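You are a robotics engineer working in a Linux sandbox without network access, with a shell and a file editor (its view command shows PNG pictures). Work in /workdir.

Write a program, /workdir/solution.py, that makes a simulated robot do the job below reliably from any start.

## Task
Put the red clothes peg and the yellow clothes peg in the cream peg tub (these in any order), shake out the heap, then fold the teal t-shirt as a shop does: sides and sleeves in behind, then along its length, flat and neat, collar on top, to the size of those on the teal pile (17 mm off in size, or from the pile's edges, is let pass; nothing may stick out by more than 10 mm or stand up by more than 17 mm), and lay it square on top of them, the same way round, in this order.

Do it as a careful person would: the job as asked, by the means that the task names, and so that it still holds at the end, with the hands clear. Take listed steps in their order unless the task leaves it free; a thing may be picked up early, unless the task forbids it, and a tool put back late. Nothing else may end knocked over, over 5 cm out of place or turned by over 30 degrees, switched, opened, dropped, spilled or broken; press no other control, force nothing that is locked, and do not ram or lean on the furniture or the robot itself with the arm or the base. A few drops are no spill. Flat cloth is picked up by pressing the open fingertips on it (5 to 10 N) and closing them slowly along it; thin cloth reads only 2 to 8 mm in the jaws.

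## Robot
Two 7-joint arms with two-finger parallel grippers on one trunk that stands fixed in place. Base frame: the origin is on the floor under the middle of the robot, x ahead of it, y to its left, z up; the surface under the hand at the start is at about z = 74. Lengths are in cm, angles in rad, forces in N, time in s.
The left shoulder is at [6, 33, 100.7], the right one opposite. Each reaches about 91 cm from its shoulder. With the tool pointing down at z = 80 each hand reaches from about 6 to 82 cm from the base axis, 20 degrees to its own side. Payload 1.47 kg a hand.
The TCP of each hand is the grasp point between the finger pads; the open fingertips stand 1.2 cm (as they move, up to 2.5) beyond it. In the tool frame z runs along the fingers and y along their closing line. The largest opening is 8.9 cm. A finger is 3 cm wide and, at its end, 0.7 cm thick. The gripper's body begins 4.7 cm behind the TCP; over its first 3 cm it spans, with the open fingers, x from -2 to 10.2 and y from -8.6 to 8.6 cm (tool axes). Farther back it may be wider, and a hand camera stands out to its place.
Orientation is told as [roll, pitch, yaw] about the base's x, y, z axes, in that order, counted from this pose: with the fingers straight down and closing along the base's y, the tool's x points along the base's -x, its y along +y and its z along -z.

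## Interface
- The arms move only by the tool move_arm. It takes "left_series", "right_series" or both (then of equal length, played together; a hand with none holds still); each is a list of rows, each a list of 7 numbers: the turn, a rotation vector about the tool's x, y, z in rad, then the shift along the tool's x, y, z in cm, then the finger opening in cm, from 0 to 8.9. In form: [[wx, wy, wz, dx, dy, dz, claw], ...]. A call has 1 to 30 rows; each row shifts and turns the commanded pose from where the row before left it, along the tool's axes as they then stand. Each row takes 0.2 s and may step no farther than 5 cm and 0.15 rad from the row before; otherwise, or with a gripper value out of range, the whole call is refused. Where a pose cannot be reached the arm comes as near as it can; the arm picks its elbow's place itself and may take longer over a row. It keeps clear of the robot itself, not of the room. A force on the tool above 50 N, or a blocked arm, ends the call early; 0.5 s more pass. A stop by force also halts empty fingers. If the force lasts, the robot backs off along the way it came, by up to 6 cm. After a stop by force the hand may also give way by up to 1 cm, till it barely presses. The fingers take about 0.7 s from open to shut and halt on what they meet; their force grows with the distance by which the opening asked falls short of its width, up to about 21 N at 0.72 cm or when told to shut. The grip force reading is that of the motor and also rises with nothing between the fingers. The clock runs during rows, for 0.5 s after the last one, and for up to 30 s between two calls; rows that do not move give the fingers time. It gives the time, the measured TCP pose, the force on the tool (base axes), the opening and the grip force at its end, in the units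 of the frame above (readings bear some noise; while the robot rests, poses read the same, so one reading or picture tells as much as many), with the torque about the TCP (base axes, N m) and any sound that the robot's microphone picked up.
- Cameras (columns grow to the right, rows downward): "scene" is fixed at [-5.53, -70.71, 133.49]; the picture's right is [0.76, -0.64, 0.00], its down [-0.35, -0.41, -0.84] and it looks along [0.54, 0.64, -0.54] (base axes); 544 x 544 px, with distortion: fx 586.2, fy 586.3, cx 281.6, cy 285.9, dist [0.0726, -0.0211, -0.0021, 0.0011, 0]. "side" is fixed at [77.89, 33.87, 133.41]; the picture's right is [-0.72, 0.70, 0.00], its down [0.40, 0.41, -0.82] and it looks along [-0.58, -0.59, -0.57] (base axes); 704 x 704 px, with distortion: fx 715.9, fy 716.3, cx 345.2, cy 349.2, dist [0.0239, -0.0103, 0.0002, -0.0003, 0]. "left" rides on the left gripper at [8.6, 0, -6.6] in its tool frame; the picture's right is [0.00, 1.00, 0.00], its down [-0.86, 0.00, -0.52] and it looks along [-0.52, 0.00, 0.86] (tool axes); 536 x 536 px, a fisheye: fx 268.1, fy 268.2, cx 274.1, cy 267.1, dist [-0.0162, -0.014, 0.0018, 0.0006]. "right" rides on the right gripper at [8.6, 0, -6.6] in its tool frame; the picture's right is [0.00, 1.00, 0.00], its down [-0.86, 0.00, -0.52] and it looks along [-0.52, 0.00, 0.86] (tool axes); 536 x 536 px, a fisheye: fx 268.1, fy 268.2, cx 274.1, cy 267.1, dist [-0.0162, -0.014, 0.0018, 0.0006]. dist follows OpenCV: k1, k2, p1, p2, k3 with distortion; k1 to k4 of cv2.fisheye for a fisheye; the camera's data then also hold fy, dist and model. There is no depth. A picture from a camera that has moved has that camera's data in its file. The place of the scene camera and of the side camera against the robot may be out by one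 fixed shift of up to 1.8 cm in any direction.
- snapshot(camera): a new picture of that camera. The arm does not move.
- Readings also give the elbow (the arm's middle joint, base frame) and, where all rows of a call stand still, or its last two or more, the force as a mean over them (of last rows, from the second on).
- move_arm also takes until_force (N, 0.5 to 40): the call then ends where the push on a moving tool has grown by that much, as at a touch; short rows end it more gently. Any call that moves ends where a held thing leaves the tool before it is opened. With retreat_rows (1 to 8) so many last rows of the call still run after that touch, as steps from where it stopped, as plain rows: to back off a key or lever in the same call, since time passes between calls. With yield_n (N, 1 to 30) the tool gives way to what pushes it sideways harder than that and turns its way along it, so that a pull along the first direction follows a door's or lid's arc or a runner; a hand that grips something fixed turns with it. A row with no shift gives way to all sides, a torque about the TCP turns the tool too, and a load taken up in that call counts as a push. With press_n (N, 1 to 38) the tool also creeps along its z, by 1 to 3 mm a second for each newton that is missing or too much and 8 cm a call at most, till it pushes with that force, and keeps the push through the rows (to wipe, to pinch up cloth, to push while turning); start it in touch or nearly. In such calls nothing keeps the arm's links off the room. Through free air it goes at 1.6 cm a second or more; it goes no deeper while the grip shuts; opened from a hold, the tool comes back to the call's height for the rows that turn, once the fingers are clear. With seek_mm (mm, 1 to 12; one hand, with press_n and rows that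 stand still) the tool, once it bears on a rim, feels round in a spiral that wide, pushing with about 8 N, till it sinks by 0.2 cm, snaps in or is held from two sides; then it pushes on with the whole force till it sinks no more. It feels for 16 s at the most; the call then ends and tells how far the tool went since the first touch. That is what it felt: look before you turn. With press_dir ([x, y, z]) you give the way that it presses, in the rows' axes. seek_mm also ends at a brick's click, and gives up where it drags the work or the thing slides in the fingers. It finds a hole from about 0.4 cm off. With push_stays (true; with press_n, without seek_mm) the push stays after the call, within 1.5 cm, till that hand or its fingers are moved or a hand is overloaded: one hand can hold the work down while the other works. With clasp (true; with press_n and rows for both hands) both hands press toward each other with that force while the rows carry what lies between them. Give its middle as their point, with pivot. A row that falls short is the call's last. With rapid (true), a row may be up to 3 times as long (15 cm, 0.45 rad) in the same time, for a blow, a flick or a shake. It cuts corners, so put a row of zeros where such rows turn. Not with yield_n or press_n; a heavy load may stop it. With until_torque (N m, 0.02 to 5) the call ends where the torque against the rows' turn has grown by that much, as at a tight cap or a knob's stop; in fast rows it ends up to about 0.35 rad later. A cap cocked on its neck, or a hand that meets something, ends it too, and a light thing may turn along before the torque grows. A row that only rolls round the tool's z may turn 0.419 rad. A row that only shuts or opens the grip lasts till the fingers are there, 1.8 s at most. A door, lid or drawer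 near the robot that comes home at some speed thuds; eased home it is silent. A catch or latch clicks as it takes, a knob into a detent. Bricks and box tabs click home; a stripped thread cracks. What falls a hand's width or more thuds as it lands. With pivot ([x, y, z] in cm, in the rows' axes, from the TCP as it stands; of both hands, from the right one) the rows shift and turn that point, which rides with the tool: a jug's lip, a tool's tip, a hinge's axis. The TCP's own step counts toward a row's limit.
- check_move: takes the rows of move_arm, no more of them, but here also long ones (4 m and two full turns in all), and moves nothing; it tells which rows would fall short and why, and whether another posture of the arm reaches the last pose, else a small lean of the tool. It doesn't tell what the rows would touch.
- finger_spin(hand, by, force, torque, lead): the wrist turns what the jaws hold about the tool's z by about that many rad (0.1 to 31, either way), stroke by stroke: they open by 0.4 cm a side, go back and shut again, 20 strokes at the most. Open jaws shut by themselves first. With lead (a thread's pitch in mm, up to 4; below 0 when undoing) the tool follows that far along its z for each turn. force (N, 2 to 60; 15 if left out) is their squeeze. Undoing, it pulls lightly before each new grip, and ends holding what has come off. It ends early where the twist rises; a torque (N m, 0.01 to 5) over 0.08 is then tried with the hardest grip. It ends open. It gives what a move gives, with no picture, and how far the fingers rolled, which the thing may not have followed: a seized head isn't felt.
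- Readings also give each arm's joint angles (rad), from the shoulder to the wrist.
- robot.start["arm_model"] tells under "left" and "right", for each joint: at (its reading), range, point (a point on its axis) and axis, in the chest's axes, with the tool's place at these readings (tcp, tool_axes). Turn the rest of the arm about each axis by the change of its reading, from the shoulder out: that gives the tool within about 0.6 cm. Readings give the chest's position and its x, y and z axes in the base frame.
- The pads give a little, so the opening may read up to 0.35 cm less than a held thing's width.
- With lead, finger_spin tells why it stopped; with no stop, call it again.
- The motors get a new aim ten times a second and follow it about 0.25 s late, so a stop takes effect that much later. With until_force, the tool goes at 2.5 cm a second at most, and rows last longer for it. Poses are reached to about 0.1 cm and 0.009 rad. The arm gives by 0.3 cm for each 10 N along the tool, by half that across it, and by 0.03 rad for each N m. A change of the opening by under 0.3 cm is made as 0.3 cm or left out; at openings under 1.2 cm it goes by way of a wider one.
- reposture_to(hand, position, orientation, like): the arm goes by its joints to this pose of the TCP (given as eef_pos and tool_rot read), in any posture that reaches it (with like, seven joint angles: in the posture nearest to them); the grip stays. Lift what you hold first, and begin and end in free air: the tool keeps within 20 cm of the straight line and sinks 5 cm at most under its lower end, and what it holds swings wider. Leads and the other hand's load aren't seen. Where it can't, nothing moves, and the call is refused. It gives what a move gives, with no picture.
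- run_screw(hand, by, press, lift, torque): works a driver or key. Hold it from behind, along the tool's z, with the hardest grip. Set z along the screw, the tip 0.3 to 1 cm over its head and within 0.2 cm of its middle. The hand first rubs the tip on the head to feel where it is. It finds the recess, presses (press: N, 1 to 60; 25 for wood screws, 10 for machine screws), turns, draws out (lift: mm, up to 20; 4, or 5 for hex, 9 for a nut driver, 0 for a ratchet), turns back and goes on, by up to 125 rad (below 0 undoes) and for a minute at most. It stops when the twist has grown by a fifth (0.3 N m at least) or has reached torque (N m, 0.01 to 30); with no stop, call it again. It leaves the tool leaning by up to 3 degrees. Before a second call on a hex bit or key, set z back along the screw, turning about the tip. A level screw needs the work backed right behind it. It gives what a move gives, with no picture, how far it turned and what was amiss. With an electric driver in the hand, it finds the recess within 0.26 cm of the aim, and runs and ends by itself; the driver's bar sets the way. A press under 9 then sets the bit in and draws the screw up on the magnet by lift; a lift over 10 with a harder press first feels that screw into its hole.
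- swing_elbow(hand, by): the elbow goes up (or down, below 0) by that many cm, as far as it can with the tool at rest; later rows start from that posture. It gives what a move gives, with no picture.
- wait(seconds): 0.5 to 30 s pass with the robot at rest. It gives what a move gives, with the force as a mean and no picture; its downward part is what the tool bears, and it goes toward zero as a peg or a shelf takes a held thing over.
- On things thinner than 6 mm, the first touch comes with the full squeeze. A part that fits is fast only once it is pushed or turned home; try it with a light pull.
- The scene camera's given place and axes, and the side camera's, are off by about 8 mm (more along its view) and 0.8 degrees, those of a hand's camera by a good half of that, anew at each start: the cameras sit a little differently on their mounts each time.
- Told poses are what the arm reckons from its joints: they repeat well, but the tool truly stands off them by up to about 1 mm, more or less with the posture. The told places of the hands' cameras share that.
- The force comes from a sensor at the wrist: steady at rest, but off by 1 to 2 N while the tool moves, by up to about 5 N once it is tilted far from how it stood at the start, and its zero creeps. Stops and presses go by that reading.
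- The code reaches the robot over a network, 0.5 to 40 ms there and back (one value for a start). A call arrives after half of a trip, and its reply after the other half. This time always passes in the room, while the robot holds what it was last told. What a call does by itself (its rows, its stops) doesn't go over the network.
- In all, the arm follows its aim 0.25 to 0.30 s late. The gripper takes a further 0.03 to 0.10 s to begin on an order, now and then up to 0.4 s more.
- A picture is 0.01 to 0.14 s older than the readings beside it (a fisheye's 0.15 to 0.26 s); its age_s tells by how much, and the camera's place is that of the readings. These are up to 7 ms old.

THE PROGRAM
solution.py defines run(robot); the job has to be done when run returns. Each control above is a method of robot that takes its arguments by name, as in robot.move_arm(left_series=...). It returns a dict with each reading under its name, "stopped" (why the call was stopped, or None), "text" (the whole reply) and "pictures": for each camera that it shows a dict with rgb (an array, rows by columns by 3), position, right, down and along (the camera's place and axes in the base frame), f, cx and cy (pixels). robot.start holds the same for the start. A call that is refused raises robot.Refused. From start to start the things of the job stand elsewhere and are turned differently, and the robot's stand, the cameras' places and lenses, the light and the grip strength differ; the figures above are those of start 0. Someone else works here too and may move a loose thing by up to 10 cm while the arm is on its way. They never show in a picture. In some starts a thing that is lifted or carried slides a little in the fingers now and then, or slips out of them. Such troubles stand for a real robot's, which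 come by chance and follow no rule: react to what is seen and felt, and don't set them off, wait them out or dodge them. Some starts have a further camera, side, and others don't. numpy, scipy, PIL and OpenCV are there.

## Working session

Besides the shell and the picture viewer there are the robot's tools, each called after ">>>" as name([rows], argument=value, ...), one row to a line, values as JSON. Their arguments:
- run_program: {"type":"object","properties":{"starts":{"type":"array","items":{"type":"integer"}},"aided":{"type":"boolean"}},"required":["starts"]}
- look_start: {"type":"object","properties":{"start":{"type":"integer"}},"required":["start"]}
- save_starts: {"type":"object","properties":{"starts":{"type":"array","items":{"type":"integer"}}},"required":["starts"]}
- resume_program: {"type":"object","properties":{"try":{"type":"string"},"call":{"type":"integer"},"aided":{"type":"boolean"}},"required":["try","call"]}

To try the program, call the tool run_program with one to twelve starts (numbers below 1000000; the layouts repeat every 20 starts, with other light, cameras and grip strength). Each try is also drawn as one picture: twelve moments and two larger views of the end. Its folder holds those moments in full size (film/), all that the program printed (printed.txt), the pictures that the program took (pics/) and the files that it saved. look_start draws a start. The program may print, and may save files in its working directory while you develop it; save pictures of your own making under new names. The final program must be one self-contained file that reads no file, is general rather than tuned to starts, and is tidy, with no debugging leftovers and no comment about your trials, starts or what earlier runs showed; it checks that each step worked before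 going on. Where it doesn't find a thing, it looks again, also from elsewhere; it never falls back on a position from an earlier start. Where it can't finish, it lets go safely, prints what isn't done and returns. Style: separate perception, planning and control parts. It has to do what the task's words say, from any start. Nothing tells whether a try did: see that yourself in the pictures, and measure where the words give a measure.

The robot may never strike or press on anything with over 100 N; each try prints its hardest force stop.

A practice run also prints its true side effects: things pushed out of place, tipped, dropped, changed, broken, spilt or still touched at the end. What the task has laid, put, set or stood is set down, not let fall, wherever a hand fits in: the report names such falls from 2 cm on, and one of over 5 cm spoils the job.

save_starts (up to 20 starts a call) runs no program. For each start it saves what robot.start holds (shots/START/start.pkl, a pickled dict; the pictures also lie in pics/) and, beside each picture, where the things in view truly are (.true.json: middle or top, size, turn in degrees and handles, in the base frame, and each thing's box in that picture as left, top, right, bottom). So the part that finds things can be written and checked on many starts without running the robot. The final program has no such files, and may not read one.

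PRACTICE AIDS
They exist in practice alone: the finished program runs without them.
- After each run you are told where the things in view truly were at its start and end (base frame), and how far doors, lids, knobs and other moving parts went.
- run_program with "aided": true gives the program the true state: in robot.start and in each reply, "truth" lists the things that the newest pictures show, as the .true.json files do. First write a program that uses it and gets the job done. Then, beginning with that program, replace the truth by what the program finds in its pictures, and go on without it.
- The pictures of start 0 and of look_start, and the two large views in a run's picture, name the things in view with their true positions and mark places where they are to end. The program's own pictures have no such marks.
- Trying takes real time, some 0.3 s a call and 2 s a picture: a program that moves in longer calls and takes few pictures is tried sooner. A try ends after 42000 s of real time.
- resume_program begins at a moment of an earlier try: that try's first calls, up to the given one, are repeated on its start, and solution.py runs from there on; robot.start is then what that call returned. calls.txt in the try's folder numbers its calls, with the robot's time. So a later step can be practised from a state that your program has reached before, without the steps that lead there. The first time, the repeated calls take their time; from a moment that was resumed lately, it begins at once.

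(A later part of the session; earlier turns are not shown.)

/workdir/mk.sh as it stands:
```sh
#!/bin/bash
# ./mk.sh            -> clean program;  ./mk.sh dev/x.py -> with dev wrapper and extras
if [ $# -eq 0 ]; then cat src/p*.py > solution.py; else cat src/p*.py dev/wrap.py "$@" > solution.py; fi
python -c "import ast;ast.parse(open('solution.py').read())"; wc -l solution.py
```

View /workdir/pics/t.png

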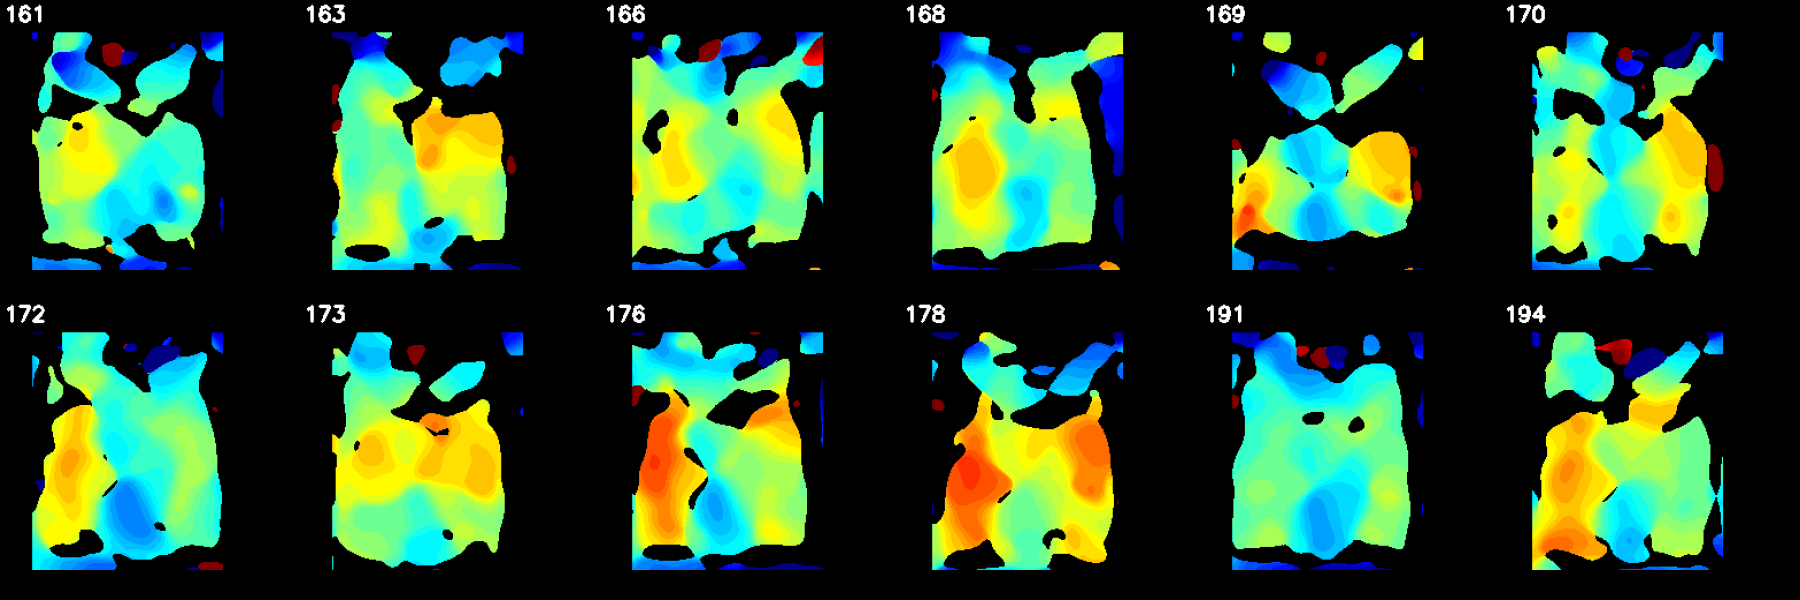

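```bash
cd /workdir && ./mk.sh && cmp solution.py src_036/solution_036.py && echo same && wc -l src/* solution.py && ls runs | tail -30
```

```text
1471 solution.py
same
    82 src/p0_head.py
   210 src/p1_camera.py
   136 src/p2_things.py
   104 src/p3_shirt.py
   166 src/p4_paths.py
   292 src/p5_plans.py
   133 src/p6_control.py
   348 src/p7_job.py
  1471 solution.py
  2942 total
034_start156
034_start157
034_start158
034_start159
034_start160
035_start132
035_start134
035_start141
035_start143
035_start145
035_start148
035_start151
035_start152
035_start153
035_start154
035_start171
035_start174
036_start161
036_start163
036_start166
036_start168
036_start169
036_start170
036_start172
036_start173
036_start176
036_start178
036_start191
036_start194
037_start172
```

```bash
cd /workdir && cat src/p0_head.py src/p1_camera.py src/p2_things.py
```

```text
"""Pegs into their tub; the t-shirt shaken out, folded and laid on the pile.

Lengths are in cm and angles in rad, in the robot's base frame. The file has
four parts: perception, planning, control, and the job that ties them together.
"""
import itertools
from collections import namedtuple
from contextlib import suppress

import cv2
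import numpy as np
from scipy.ndimage import maximum_filter1d
from scipy.optimize import least_squares, minimize
from scipy.spatial.transform import Rotation

PI = np.pi
LEFT, RIGHT = "left", "right"
HANDS = (LEFT, RIGHT)
SIDE = {LEFT: 1.0, RIGHT: -1.0}
AHEAD = np.array([1.0, 0.0])

TABLE, TABLE_EDGE = 74.0, 24.5
BOARD_TOP = TABLE + 0.8
BOARD_HALF = np.array([13.0, 17.0])
BOARD_CORNERS = BOARD_HALF * [(1, -1), (1, 1), (-1, 1), (-1, -1)]
BASIN_HEIGHT = 7.0
TUB_SIDE, TUB_HEIGHT, TUB_FLOOR = 9.5, 4.0, 0.4
PEG_LENGTH, PEG_HEIGHT = 7.2, 1.6
PILE_LENGTH, PILE_WIDTH, PILE_TOP = 22.9, 18.9, BOARD_TOP + 4.2
STACK_TOP = PILE_TOP + 2.5


class Unfinished(Exception):
    """A step of the job that could not be done."""


class Mishap(Exception):
    """Something went wrong that another attempt may put right."""


def unit(vector):
    vector = np.asarray(vector, float)
    return vector / (np.linalg.norm(vector) + 1e-12)


def heading(vector):
    return float(np.arctan2(vector[1], vector[0]))


def towards(angle):
    return np.array([np.cos(angle), np.sin(angle)])


def left_of(vector):
    return np.array([-vector[1], vector[0]])


def wrapped(angle, period=2 * PI):
    return (angle + period / 2) % period - period / 2


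def distance(a, b):
    return float(np.linalg.norm(np.subtract(a, b)))


class Place(namedtuple("Place", "origin angle")):
    """A frame on the table: its first axis points along `angle`."""

    @property
    def along(self):
        return towards(self.angle)

    @property
    def across(self):
        return left_of(self.along)

    def world(self, points):
        return self.origin + np.asarray(points, float) @ np.array([self.along, self.across])

    def local(self, points):
        return (np.asarray(points, float) - self.origin) @ np.array([self.along, self.across]).T


# ---------------------------------------------------------------------------
# Perception: cameras
# ---------------------------------------------------------------------------

class Picture:
    """A hand camera's picture. `mount` is the camera's error on its mount: a turn and a shift in its own axes."""

    def __init__(self, data, mount=np.zeros(6), opening=8.9):
        self.data = data
        self.finger_at = 0.04 + 0.043 * opening
        self.rgb = data["rgb"]
        told = np.array([data["right"], data["down"], data["along"]], float).T
        self.axes = told @ Rotation.from_rotvec(mount[:3]).as_matrix()
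        self.position = np.asarray(data["position"], float) + told @ mount[3:]
        self.focal = np.array([data["f"], data["fy"]])
        self.centre = np.array([data["cx"], data["cy"]])

    def _bent(self, angle):
        k, square = self.data["dist"], angle * angle
        return angle * (1 + square * (k[0] + square * (k[1] + square * (k[2] + square * k[3]))))

    def pixels(self, points):
        seen = (np.asarray(points, float) - self.position) @ self.axes
        radius = np.hypot(seen[..., 0], seen[..., 1]) + 1e-9
        angle = np.arctan2(radius, seen[..., 2])
        pixels = seen[..., :2] * (self._bent(angle) / radius)[..., None] * self.focal + self.centre
        return np.where((angle < 1.2)[..., None], pixels, -1e4)

    def bearings(self, pixels):
        """Unit rays in the camera's own axes."""
        flat = (np.asarray(pixels, float) - self.centre) / self.focal
        bent = np.linalg.norm(flat, axis=-1) + 1e-9
        angle = bent.copy()
        for _ in range(5):
            angle += bent - self._bent(angle)
        return np.concatenate([flat * (np.sin(angle) / bent)[..., None], np.cos(angle)[..., None]], -1)

    def usable(self):
        """Pixels inside the fisheye's circle that do not show the gripper."""
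        rows, columns = np.indices(self.rgb.shape[:2])
        x, y = (columns - self.centre[0]) / self.focal[0], (rows - self.centre[1]) / self.focal[1]
        gripper = (y > 0.62) | ((y > 0.16) & (np.abs(np.abs(x) - self.finger_at - 0.5 * (y - 0.16)) < 0.09 + 0.6 * (y - 0.16)))
        return ((np.hypot(x, y) < 1.06) & ~gripper).astype(np.uint8)


def matched_bearings(pictures):
    """Features that two pictures share, as (first picture, second picture, rays in the first, rays in the second)."""
    sift = cv2.SIFT_create(nfeatures=3000, contrastThreshold=0.006, enable_precise_upscale=True)
    rays, looks = [], []
    for picture in pictures:
        points, look = sift.detectAndCompute(cv2.cvtColor(picture.rgb, cv2.COLOR_RGB2GRAY), picture.usable())
        rays.append(picture.bearings([point.pt for point in points]))
        looks.append(np.sqrt(look / (look.sum(1, keepdims=True) + 1e-6)))
    pairs = []
    for i, j in itertools.combinations(range(len(pictures)), 2):
        a, b = rays[i] @ pictures[i].axes.T, rays[j] @ pictures[j].axes.T
        base = unit(pictures[j].position - pictures[i].position)
        normals = np.cross(base, a)
        normals /= np.linalg.norm(normals, axis=1, keepdims=True)
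        can_meet = (np.abs(normals @ b.T) < 0.06) & ((a @ base)[:, None] > b @ base - 0.05) & (a @ b.T > 0.7)
        unlike = np.where(can_meet, np.sqrt(np.maximum(2 - 2 * looks[i] @ looks[j].T, 0)), 2)
        own = np.arange(len(a))
        best, second = np.argsort(unlike, 1)[:, :2].T
        good = (unlike[own, best] < np.minimum(0.8 * unlike[own, second], 0.42)) & (unlike.argmin(0)[best] == own)
        pairs.append((i, j, rays[i][good], rays[j][best[good]]))
    return pairs


def calibrate_mount(shots):
    """The mount error that makes the features matched between one camera's pictures meet in space."""
    pairs = matched_bearings([Picture(shot) for shot in shots])

    def misses(mount):
        mounted = [Picture(shot, mount) for shot in shots]
        out = []
        for i, j, first, second in pairs:
            a, b = first @ mounted[i].axes.T, second @ mounted[j].axes.T
            base = unit(mounted[j].position - mounted[i].position)
            spread = np.hypot(np.linalg.norm(np.cross(base, a), axis=1), np.linalg.norm(np.cross(base, b), axis=1))
            out.append(np.cross(a, b) @ base / (spread + 1e-6))
        return np.concatenate(out)

    expected = np.array([0.01, 0.01, 0.01, 0.5, 0.5, 0.5])
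    mount = np.zeros(6)
    for noise in (0.015, 0.005, 0.002):
        fit = least_squares(lambda m: np.r_[misses(m) / noise, 0.5 * m / expected], mount, loss="cauchy", x_scale=expected)
        mount = fit.x
    return mount


class TopView:
    """A picture redrawn as seen from straight above, for things at height z, with the table's colour made grey."""

    def __init__(self, picture, z, x_range, y_range, cell=0.15):
        self.cell = cell
        self.corner = np.array([x_range[0], y_range[0]], float)
        x, y = np.meshgrid(np.arange(*x_range, cell), np.arange(*y_range, cell), indexing="ij")
        self.points = np.stack([x, y], -1)
        pixels = picture.pixels(np.stack([x, y, np.full_like(x, z)], -1)).astype(np.float32)
        self.seen = cv2.remap(picture.usable(), pixels, None, cv2.INTER_NEAREST) > 0
        rgb = cv2.remap(picture.rgb, pixels, None, cv2.INTER_LINEAR).astype(np.float32)
        self.rgb = cv2.GaussianBlur(rgb / table_colour(picture), (0, 0), 0.12 / cell)

    def cells(self, points):
        return (np.asarray(points, float) - self.corner) / self.cell

    def sample(self, field, points):
        cells = self.cells(points).astype(np.float32).reshape(-1, 1, 2)[..., ::-1]
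        values = cv2.remap(field, np.ascontiguousarray(cells), None, cv2.INTER_LINEAR, borderMode=cv2.BORDER_REPLICATE)
        return values.reshape(np.shape(points)[:-1])

    def patches(self, mask, least_area):
        """Connected parts of a mask, largest first."""
        count, labels, stats, _ = cv2.connectedComponentsWithStats(mask.astype(np.uint8))
        areas = stats[:, cv2.CC_STAT_AREA] * self.cell ** 2
        return [labels == k for k in sorted(range(1, count), key=lambda k: -areas[k]) if areas[k] >= least_area]

    def outline(self, mask):
        contours, _ = cv2.findContours(mask.astype(np.uint8), cv2.RETR_EXTERNAL, cv2.CHAIN_APPROX_NONE)
        return self.corner + max(contours, key=len)[:, 0, ::-1] * self.cell

    def depth(self, mask):
        """Distance to the mask's edge: positive inside, negative outside."""
        inside = cv2.distanceTransform(mask.astype(np.uint8), cv2.DIST_L2, 5)
        outside = cv2.distanceTransform((~mask).astype(np.uint8), cv2.DIST_L2, 5)
        return np.where(mask, inside - 0.5, 0.5 - outside).astype(np.float32) * self.cell

    def grown(self, mask, by):
        size = 2 * int(round(abs(by) / self.cell)) + 1
        disc = cv2.getStructuringElement(cv2.MORPH_ELLIPSE, (size, size))
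        return (cv2.dilate if by > 0 else cv2.erode)(mask.astype(np.uint8), disc) > 0

    def area(self, mask):
        return float(mask.sum()) * self.cell ** 2

    def coloured(self, colour, paler=0.0):
        """Where the view has a colour; `paler` lets weaker shades of yellow and red pass."""
        red, green, blue = np.moveaxis(self.rgb, -1, 0)
        cool = (green + blue) / 2
        if colour == "teal":
            return (red < 0.66 * cool) & (cool - red > 0.06) & self.seen
        masks = {
            "yellow": lambda: (blue < (0.6 + paler) * green) & (green > 0.7 * red),
            "red": lambda: (green < (0.57 + 0.7 * paler) * red) & (blue < 0.68 * red) & (blue > 0.8 * green),
            "pink": lambda: (green < 0.72 * red) & (blue > 1.08 * green),
            "wood": lambda: (blue < 0.74 * red) & (green > 0.62 * red) & (green < red),
        }
        return masks[colour]() & (red > 0.25) & self.seen


def table_colour(picture):
    x, y = np.meshgrid(np.arange(26, 80, 1.0), np.arange(-70, 30, 1.0))
    pixels = picture.pixels(np.stack([x, y, np.full_like(x, TABLE)], -1)).astype(np.float32)
    seen = cv2.remap(picture.usable(), pixels, None, cv2.INTER_NEAREST) > 0
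    colours = cv2.remap(picture.rgb, pixels, None, cv2.INTER_LINEAR)[seen].astype(np.float32) + 1
    plain = colours[colours.min(1) > 0.62 * colours.max(1)]
    return np.median(plain if len(plain) > 20 else colours, axis=0)


class Edge:
    """A line with the thing on its left, to be matched with a field that is +1 on the thing and -1 beside it."""

    def __init__(self, *lines, margin=0.8):
        points, inward = [], []
        for a, b in (pair for line in lines for pair in zip(line, line[1:])):
            count = int(np.ceil(distance(a, b) / 0.8))
            points += [np.add(a, np.subtract(b, a) * (k + 0.5) / count) for k in range(count)]
            inward += [left_of(unit(np.subtract(b, a)))] * count
        self.points = np.array(points)
        self.probes = np.array([self.points + margin * np.array(inward), self.points - margin * np.array(inward)])

    def match(self, view, field, place):
        inside, outside = view.sample(field, place.world(self.probes))
        return float(np.mean(inside - outside) / 2)

    def settle(self, view, field, place):
        """The best matching frame near `place`."""
        middle = self.points.mean(0)

        def shifted(frame):
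            return Place(frame.world(-middle), frame.angle)

        start = Place(place.world(middle), place.angle)
        return shifted(refined(start, lambda frame: -self.match(view, field, shifted(frame)), 0.4, 0.04))

    def search(self, view, field, angles):
        """The best matching frame anywhere in the view."""
        stride = int(round(0.45 / view.cell))
        coarse, middle = np.ascontiguousarray(field[::stride, ::stride]), self.points.mean(0)
        found = []
        for angle in angles:
            cells = np.round(Place(np.zeros(2), angle).world(self.probes - middle) / (stride * view.cell)).astype(int)
            radius = np.abs(cells).max()
            kernel = np.zeros((2 * radius + 1,) * 2, np.float32)
            for side, weight in zip(cells + radius, (1, -1)):
                np.add.at(kernel, tuple(side.T), weight)
            score = cv2.filter2D(coarse, -1, kernel, borderType=cv2.BORDER_REPLICATE)
            at = view.points[::stride, ::stride][np.unravel_index(score.argmax(), score.shape)]
            found.append((score.max(), Place(Place(at, angle).world(-middle), angle)))
        return self.settle(view, field, max(found, key=lambda item: item[0])[1])


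def refined(place, cost, shift, turn):
    """The frame near `place` with the least cost."""
    start = np.array([*place.origin, place.angle])
    simplex = start + np.vstack([np.zeros(3), np.diag([shift, shift, turn])])
    options = dict(initial_simplex=simplex, xatol=4e-3, fatol=1e-4)
    best = minimize(lambda q: cost(Place(q[:2], q[2])), start, method="Nelder-Mead", options=options).x
    return Place(best[:2], best[2])

# ---------------------------------------------------------------------------
# Perception: pegs, tub, board and pile
# ---------------------------------------------------------------------------

WORK_X, WORK_Y = (20, 80), (-82, 10)
Pile = namedtuple("Pile", "place length width")


def box_around(points):
    """Smallest rectangle round the points: its frame (first axis along the long side), length and width."""
    corners = cv2.boxPoints(cv2.minAreaRect(points.astype(np.float32))).astype(float)
    short, long = sorted((corners[1] - corners[0], corners[2] - corners[1]), key=np.linalg.norm)
    return Place(corners.mean(0), heading(long)), np.linalg.norm(long), np.linalg.norm(short)


def cloth_patches(view, least_area=40):
    """Teal patches with the print on them filled in."""
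    teal = view.coloured("teal")
    yellow = view.coloured("yellow", 0.1)
    cloth = teal | (yellow & view.grown(view.grown(teal, 2.2), -2.2))
    patches = []
    for patch in view.patches(view.grown(view.grown(cloth, 0.3), -0.3), least_area):
        for hole in view.patches(~patch, 0)[1:]:
            if view.area(hole) < 3 or yellow[hole].mean() > 0.3:
                patch = patch | hole
        patches.append(patch)
    return patches


def find_peg(picture, colour, near, floor=BOARD_TOP):
    """The frame of the peg on the table that lies nearest to a point, first axis along it; None if there is none."""
    view = TopView(picture, floor + 0.6 * PEG_HEIGHT, WORK_X, WORK_Y, 0.1)
    mask = view.coloured(colour) & (view.points[..., 0] > TABLE_EDGE)
    for patch in cloth_patches(view):
        mask &= ~patch
    pegs = []
    for patch in view.patches(view.grown(view.grown(mask, 0.6), -0.6), 3.0):
        points = view.points[patch]
        _, length, width = box_around(points)
        if abs(length - PEG_LENGTH) < 1.8 and width < 3.6:
            frame = Place(points.mean(0), heading(np.linalg.svd(points - points.mean(0), full_matrices=False)[2][0]))
            along = frame.local(points)[:, 0]
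            pegs.append(Place(frame.world([(along.min() + along.max()) / 2, 0]), frame.angle))
    return min(pegs, key=lambda peg: distance(peg.origin, near), default=None)


def find_tub(picture):
    """The tub's frame, from the bright line of its square rim; None if it is not in view."""
    view = TopView(picture, BOARD_TOP + TUB_HEIGHT, WORK_X, WORK_Y)
    pale = view.rgb.min(-1)
    ridge = cv2.morphologyEx(pale, cv2.MORPH_TOPHAT, cv2.getStructuringElement(cv2.MORPH_ELLIPSE, (9, 9)))
    ridge = cv2.GaussianBlur(np.minimum(ridge, 0.15) * (pale > 0.6) * view.seen, (0, 0), 1.0)
    half, steps = TUB_SIDE / 2 - 0.15, np.linspace(-3.4, 3.4, 18)
    sides = np.array([Place(np.zeros(2), k * PI / 2).world([(half, s) for s in steps]) for k in range(4)])

    def support(place):
        return np.sqrt(view.sample(ridge, place.world(sides)).mean(1)).mean()

    guesses = []
    for angle in np.arange(0, PI / 2, 0.07):
        score = 0
        for side in Place(np.zeros(2), angle).world(sides):
            kernel = np.zeros((91, 91), np.float32)
            kernel[tuple(np.round(side / view.cell + 45).astype(int).T)] = 1 / len(side)
            score = score + np.sqrt(np.maximum(cv2.filter2D(ridge, -1, kernel), 0))
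        guesses.append(Place(view.points[np.unravel_index(score.argmax(), score.shape)], angle))
    place = refined(max(guesses, key=support), lambda place: -support(place), 0.3, 0.04)
    return place if support(place) > 0.17 else None


def peg_in_tub(picture, tub, colour):
    view = TopView(picture, BOARD_TOP + TUB_FLOOR + 0.6 * PEG_HEIGHT, WORK_X, WORK_Y)
    inside = np.abs(tub.local(view.points)).max(-1) < TUB_SIDE / 2 - 0.8
    return view.area(view.coloured(colour, 0.1) & inside) > 1.0


def find_board(picture):
    """The board's frame, first axis along its short side and away from the robot; None if it is not in view."""
    view = TopView(picture, BOARD_TOP, WORK_X, WORK_Y)
    wood = view.grown(view.grown(view.coloured("wood"), -0.3), 0.3)
    bare = (view.rgb.min(-1) > 0.86 * view.rgb.max(-1)) & view.seen
    field = cv2.GaussianBlur(wood.astype(np.float32) - bare, (0, 0), 2)
    rim = Edge([BOARD_CORNERS[k % 4] for k in range(5)], margin=0.5)
    place = rim.search(view, field, np.arange(-PI / 2, PI / 2, 0.04))
    return place if rim.match(view, field, place) > 0.3 else None


def find_pile(picture, board, top=PILE_TOP):
    """The pile on the board, its frame pointing to the collar (the print is nearer the other end); None if not seen."""
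    view = TopView(picture, top - 1.2, WORK_X, (-85, 40))
    for patch in cloth_patches(view, 250):
        place, length, width = box_around(view.points[patch])
        if distance(place.origin, board.origin) < 16 and length < 30:
            on_print = view.points[patch & view.coloured("yellow")]
            if len(on_print) and place.local(on_print.mean(0))[0] > 0:
                place = Place(place.origin, wrapped(place.angle + PI))
            return Pile(place, length, width)
    return None


def pile_outline(pictures, pile, top):
    """The outline that pictures taken from above the pile's corners agree on, and so free of parallax."""
    x, y = pile.place.origin
    views = [TopView(picture, top - 2.2, (x - 20, x + 20), (y - 18, y + 18), 0.1) for picture in pictures]
    masks = [(cloth_patches(view, 250) or [~view.seen])[0] | ~view.seen for view in views]
    return views[0].outline(np.all(masks, 0) & np.any([view.seen for view in views], 0))


def squared_up(pile, outline):
    """The pile with its frame and size fitted to the straight sides of its outline."""
    along, across = pile.place.local(outline).T
    beside = np.abs(along) < 0.3 * pile.length
    (slope_a, left), (slope_b, right) = (np.polyfit(along[side], across[side], 1) for side in (beside & (across > 0), beside & (across < 0)))
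    frame = Place(pile.place.world([0, (left + right) / 2]), pile.place.angle + (slope_a + slope_b) / 2)
    along, across = frame.local(outline).T
    near, far = np.median(along[(along < 0) & (np.abs(across) < 0.3 * pile.width)]), along.max()
    return Pile(Place(frame.world([(near + far) / 2, 0]), frame.angle), far - near, left - right)


def overhang(outline, pile):
    """How far an outline reaches beyond the pile's edges at most."""
    return float((np.abs(pile.place.local(outline)) - np.array([pile.length, pile.width]) / 2).max())


def bulges(outline, pile, side):
    """How far an outline reaches beyond one side of the pile, for each finger's width along it."""
    along, across = pile.place.local(outline).T
    return {at: (side * across[np.abs(along - at) < 1.5]).max(initial=0) - pile.width / 2 for at in np.arange(-9.5, 9, 3)}


def find_basin(picture):
    """Points along the rim of the pink washing tub; none if it is not in view."""
    view = TopView(picture, TABLE + BASIN_HEIGHT, (20, 90), (-10, 60), 0.3)
    patches = view.patches(view.coloured("pink"), 30)
    return view.outline(patches[0]) if patches else np.empty((0, 2))
```

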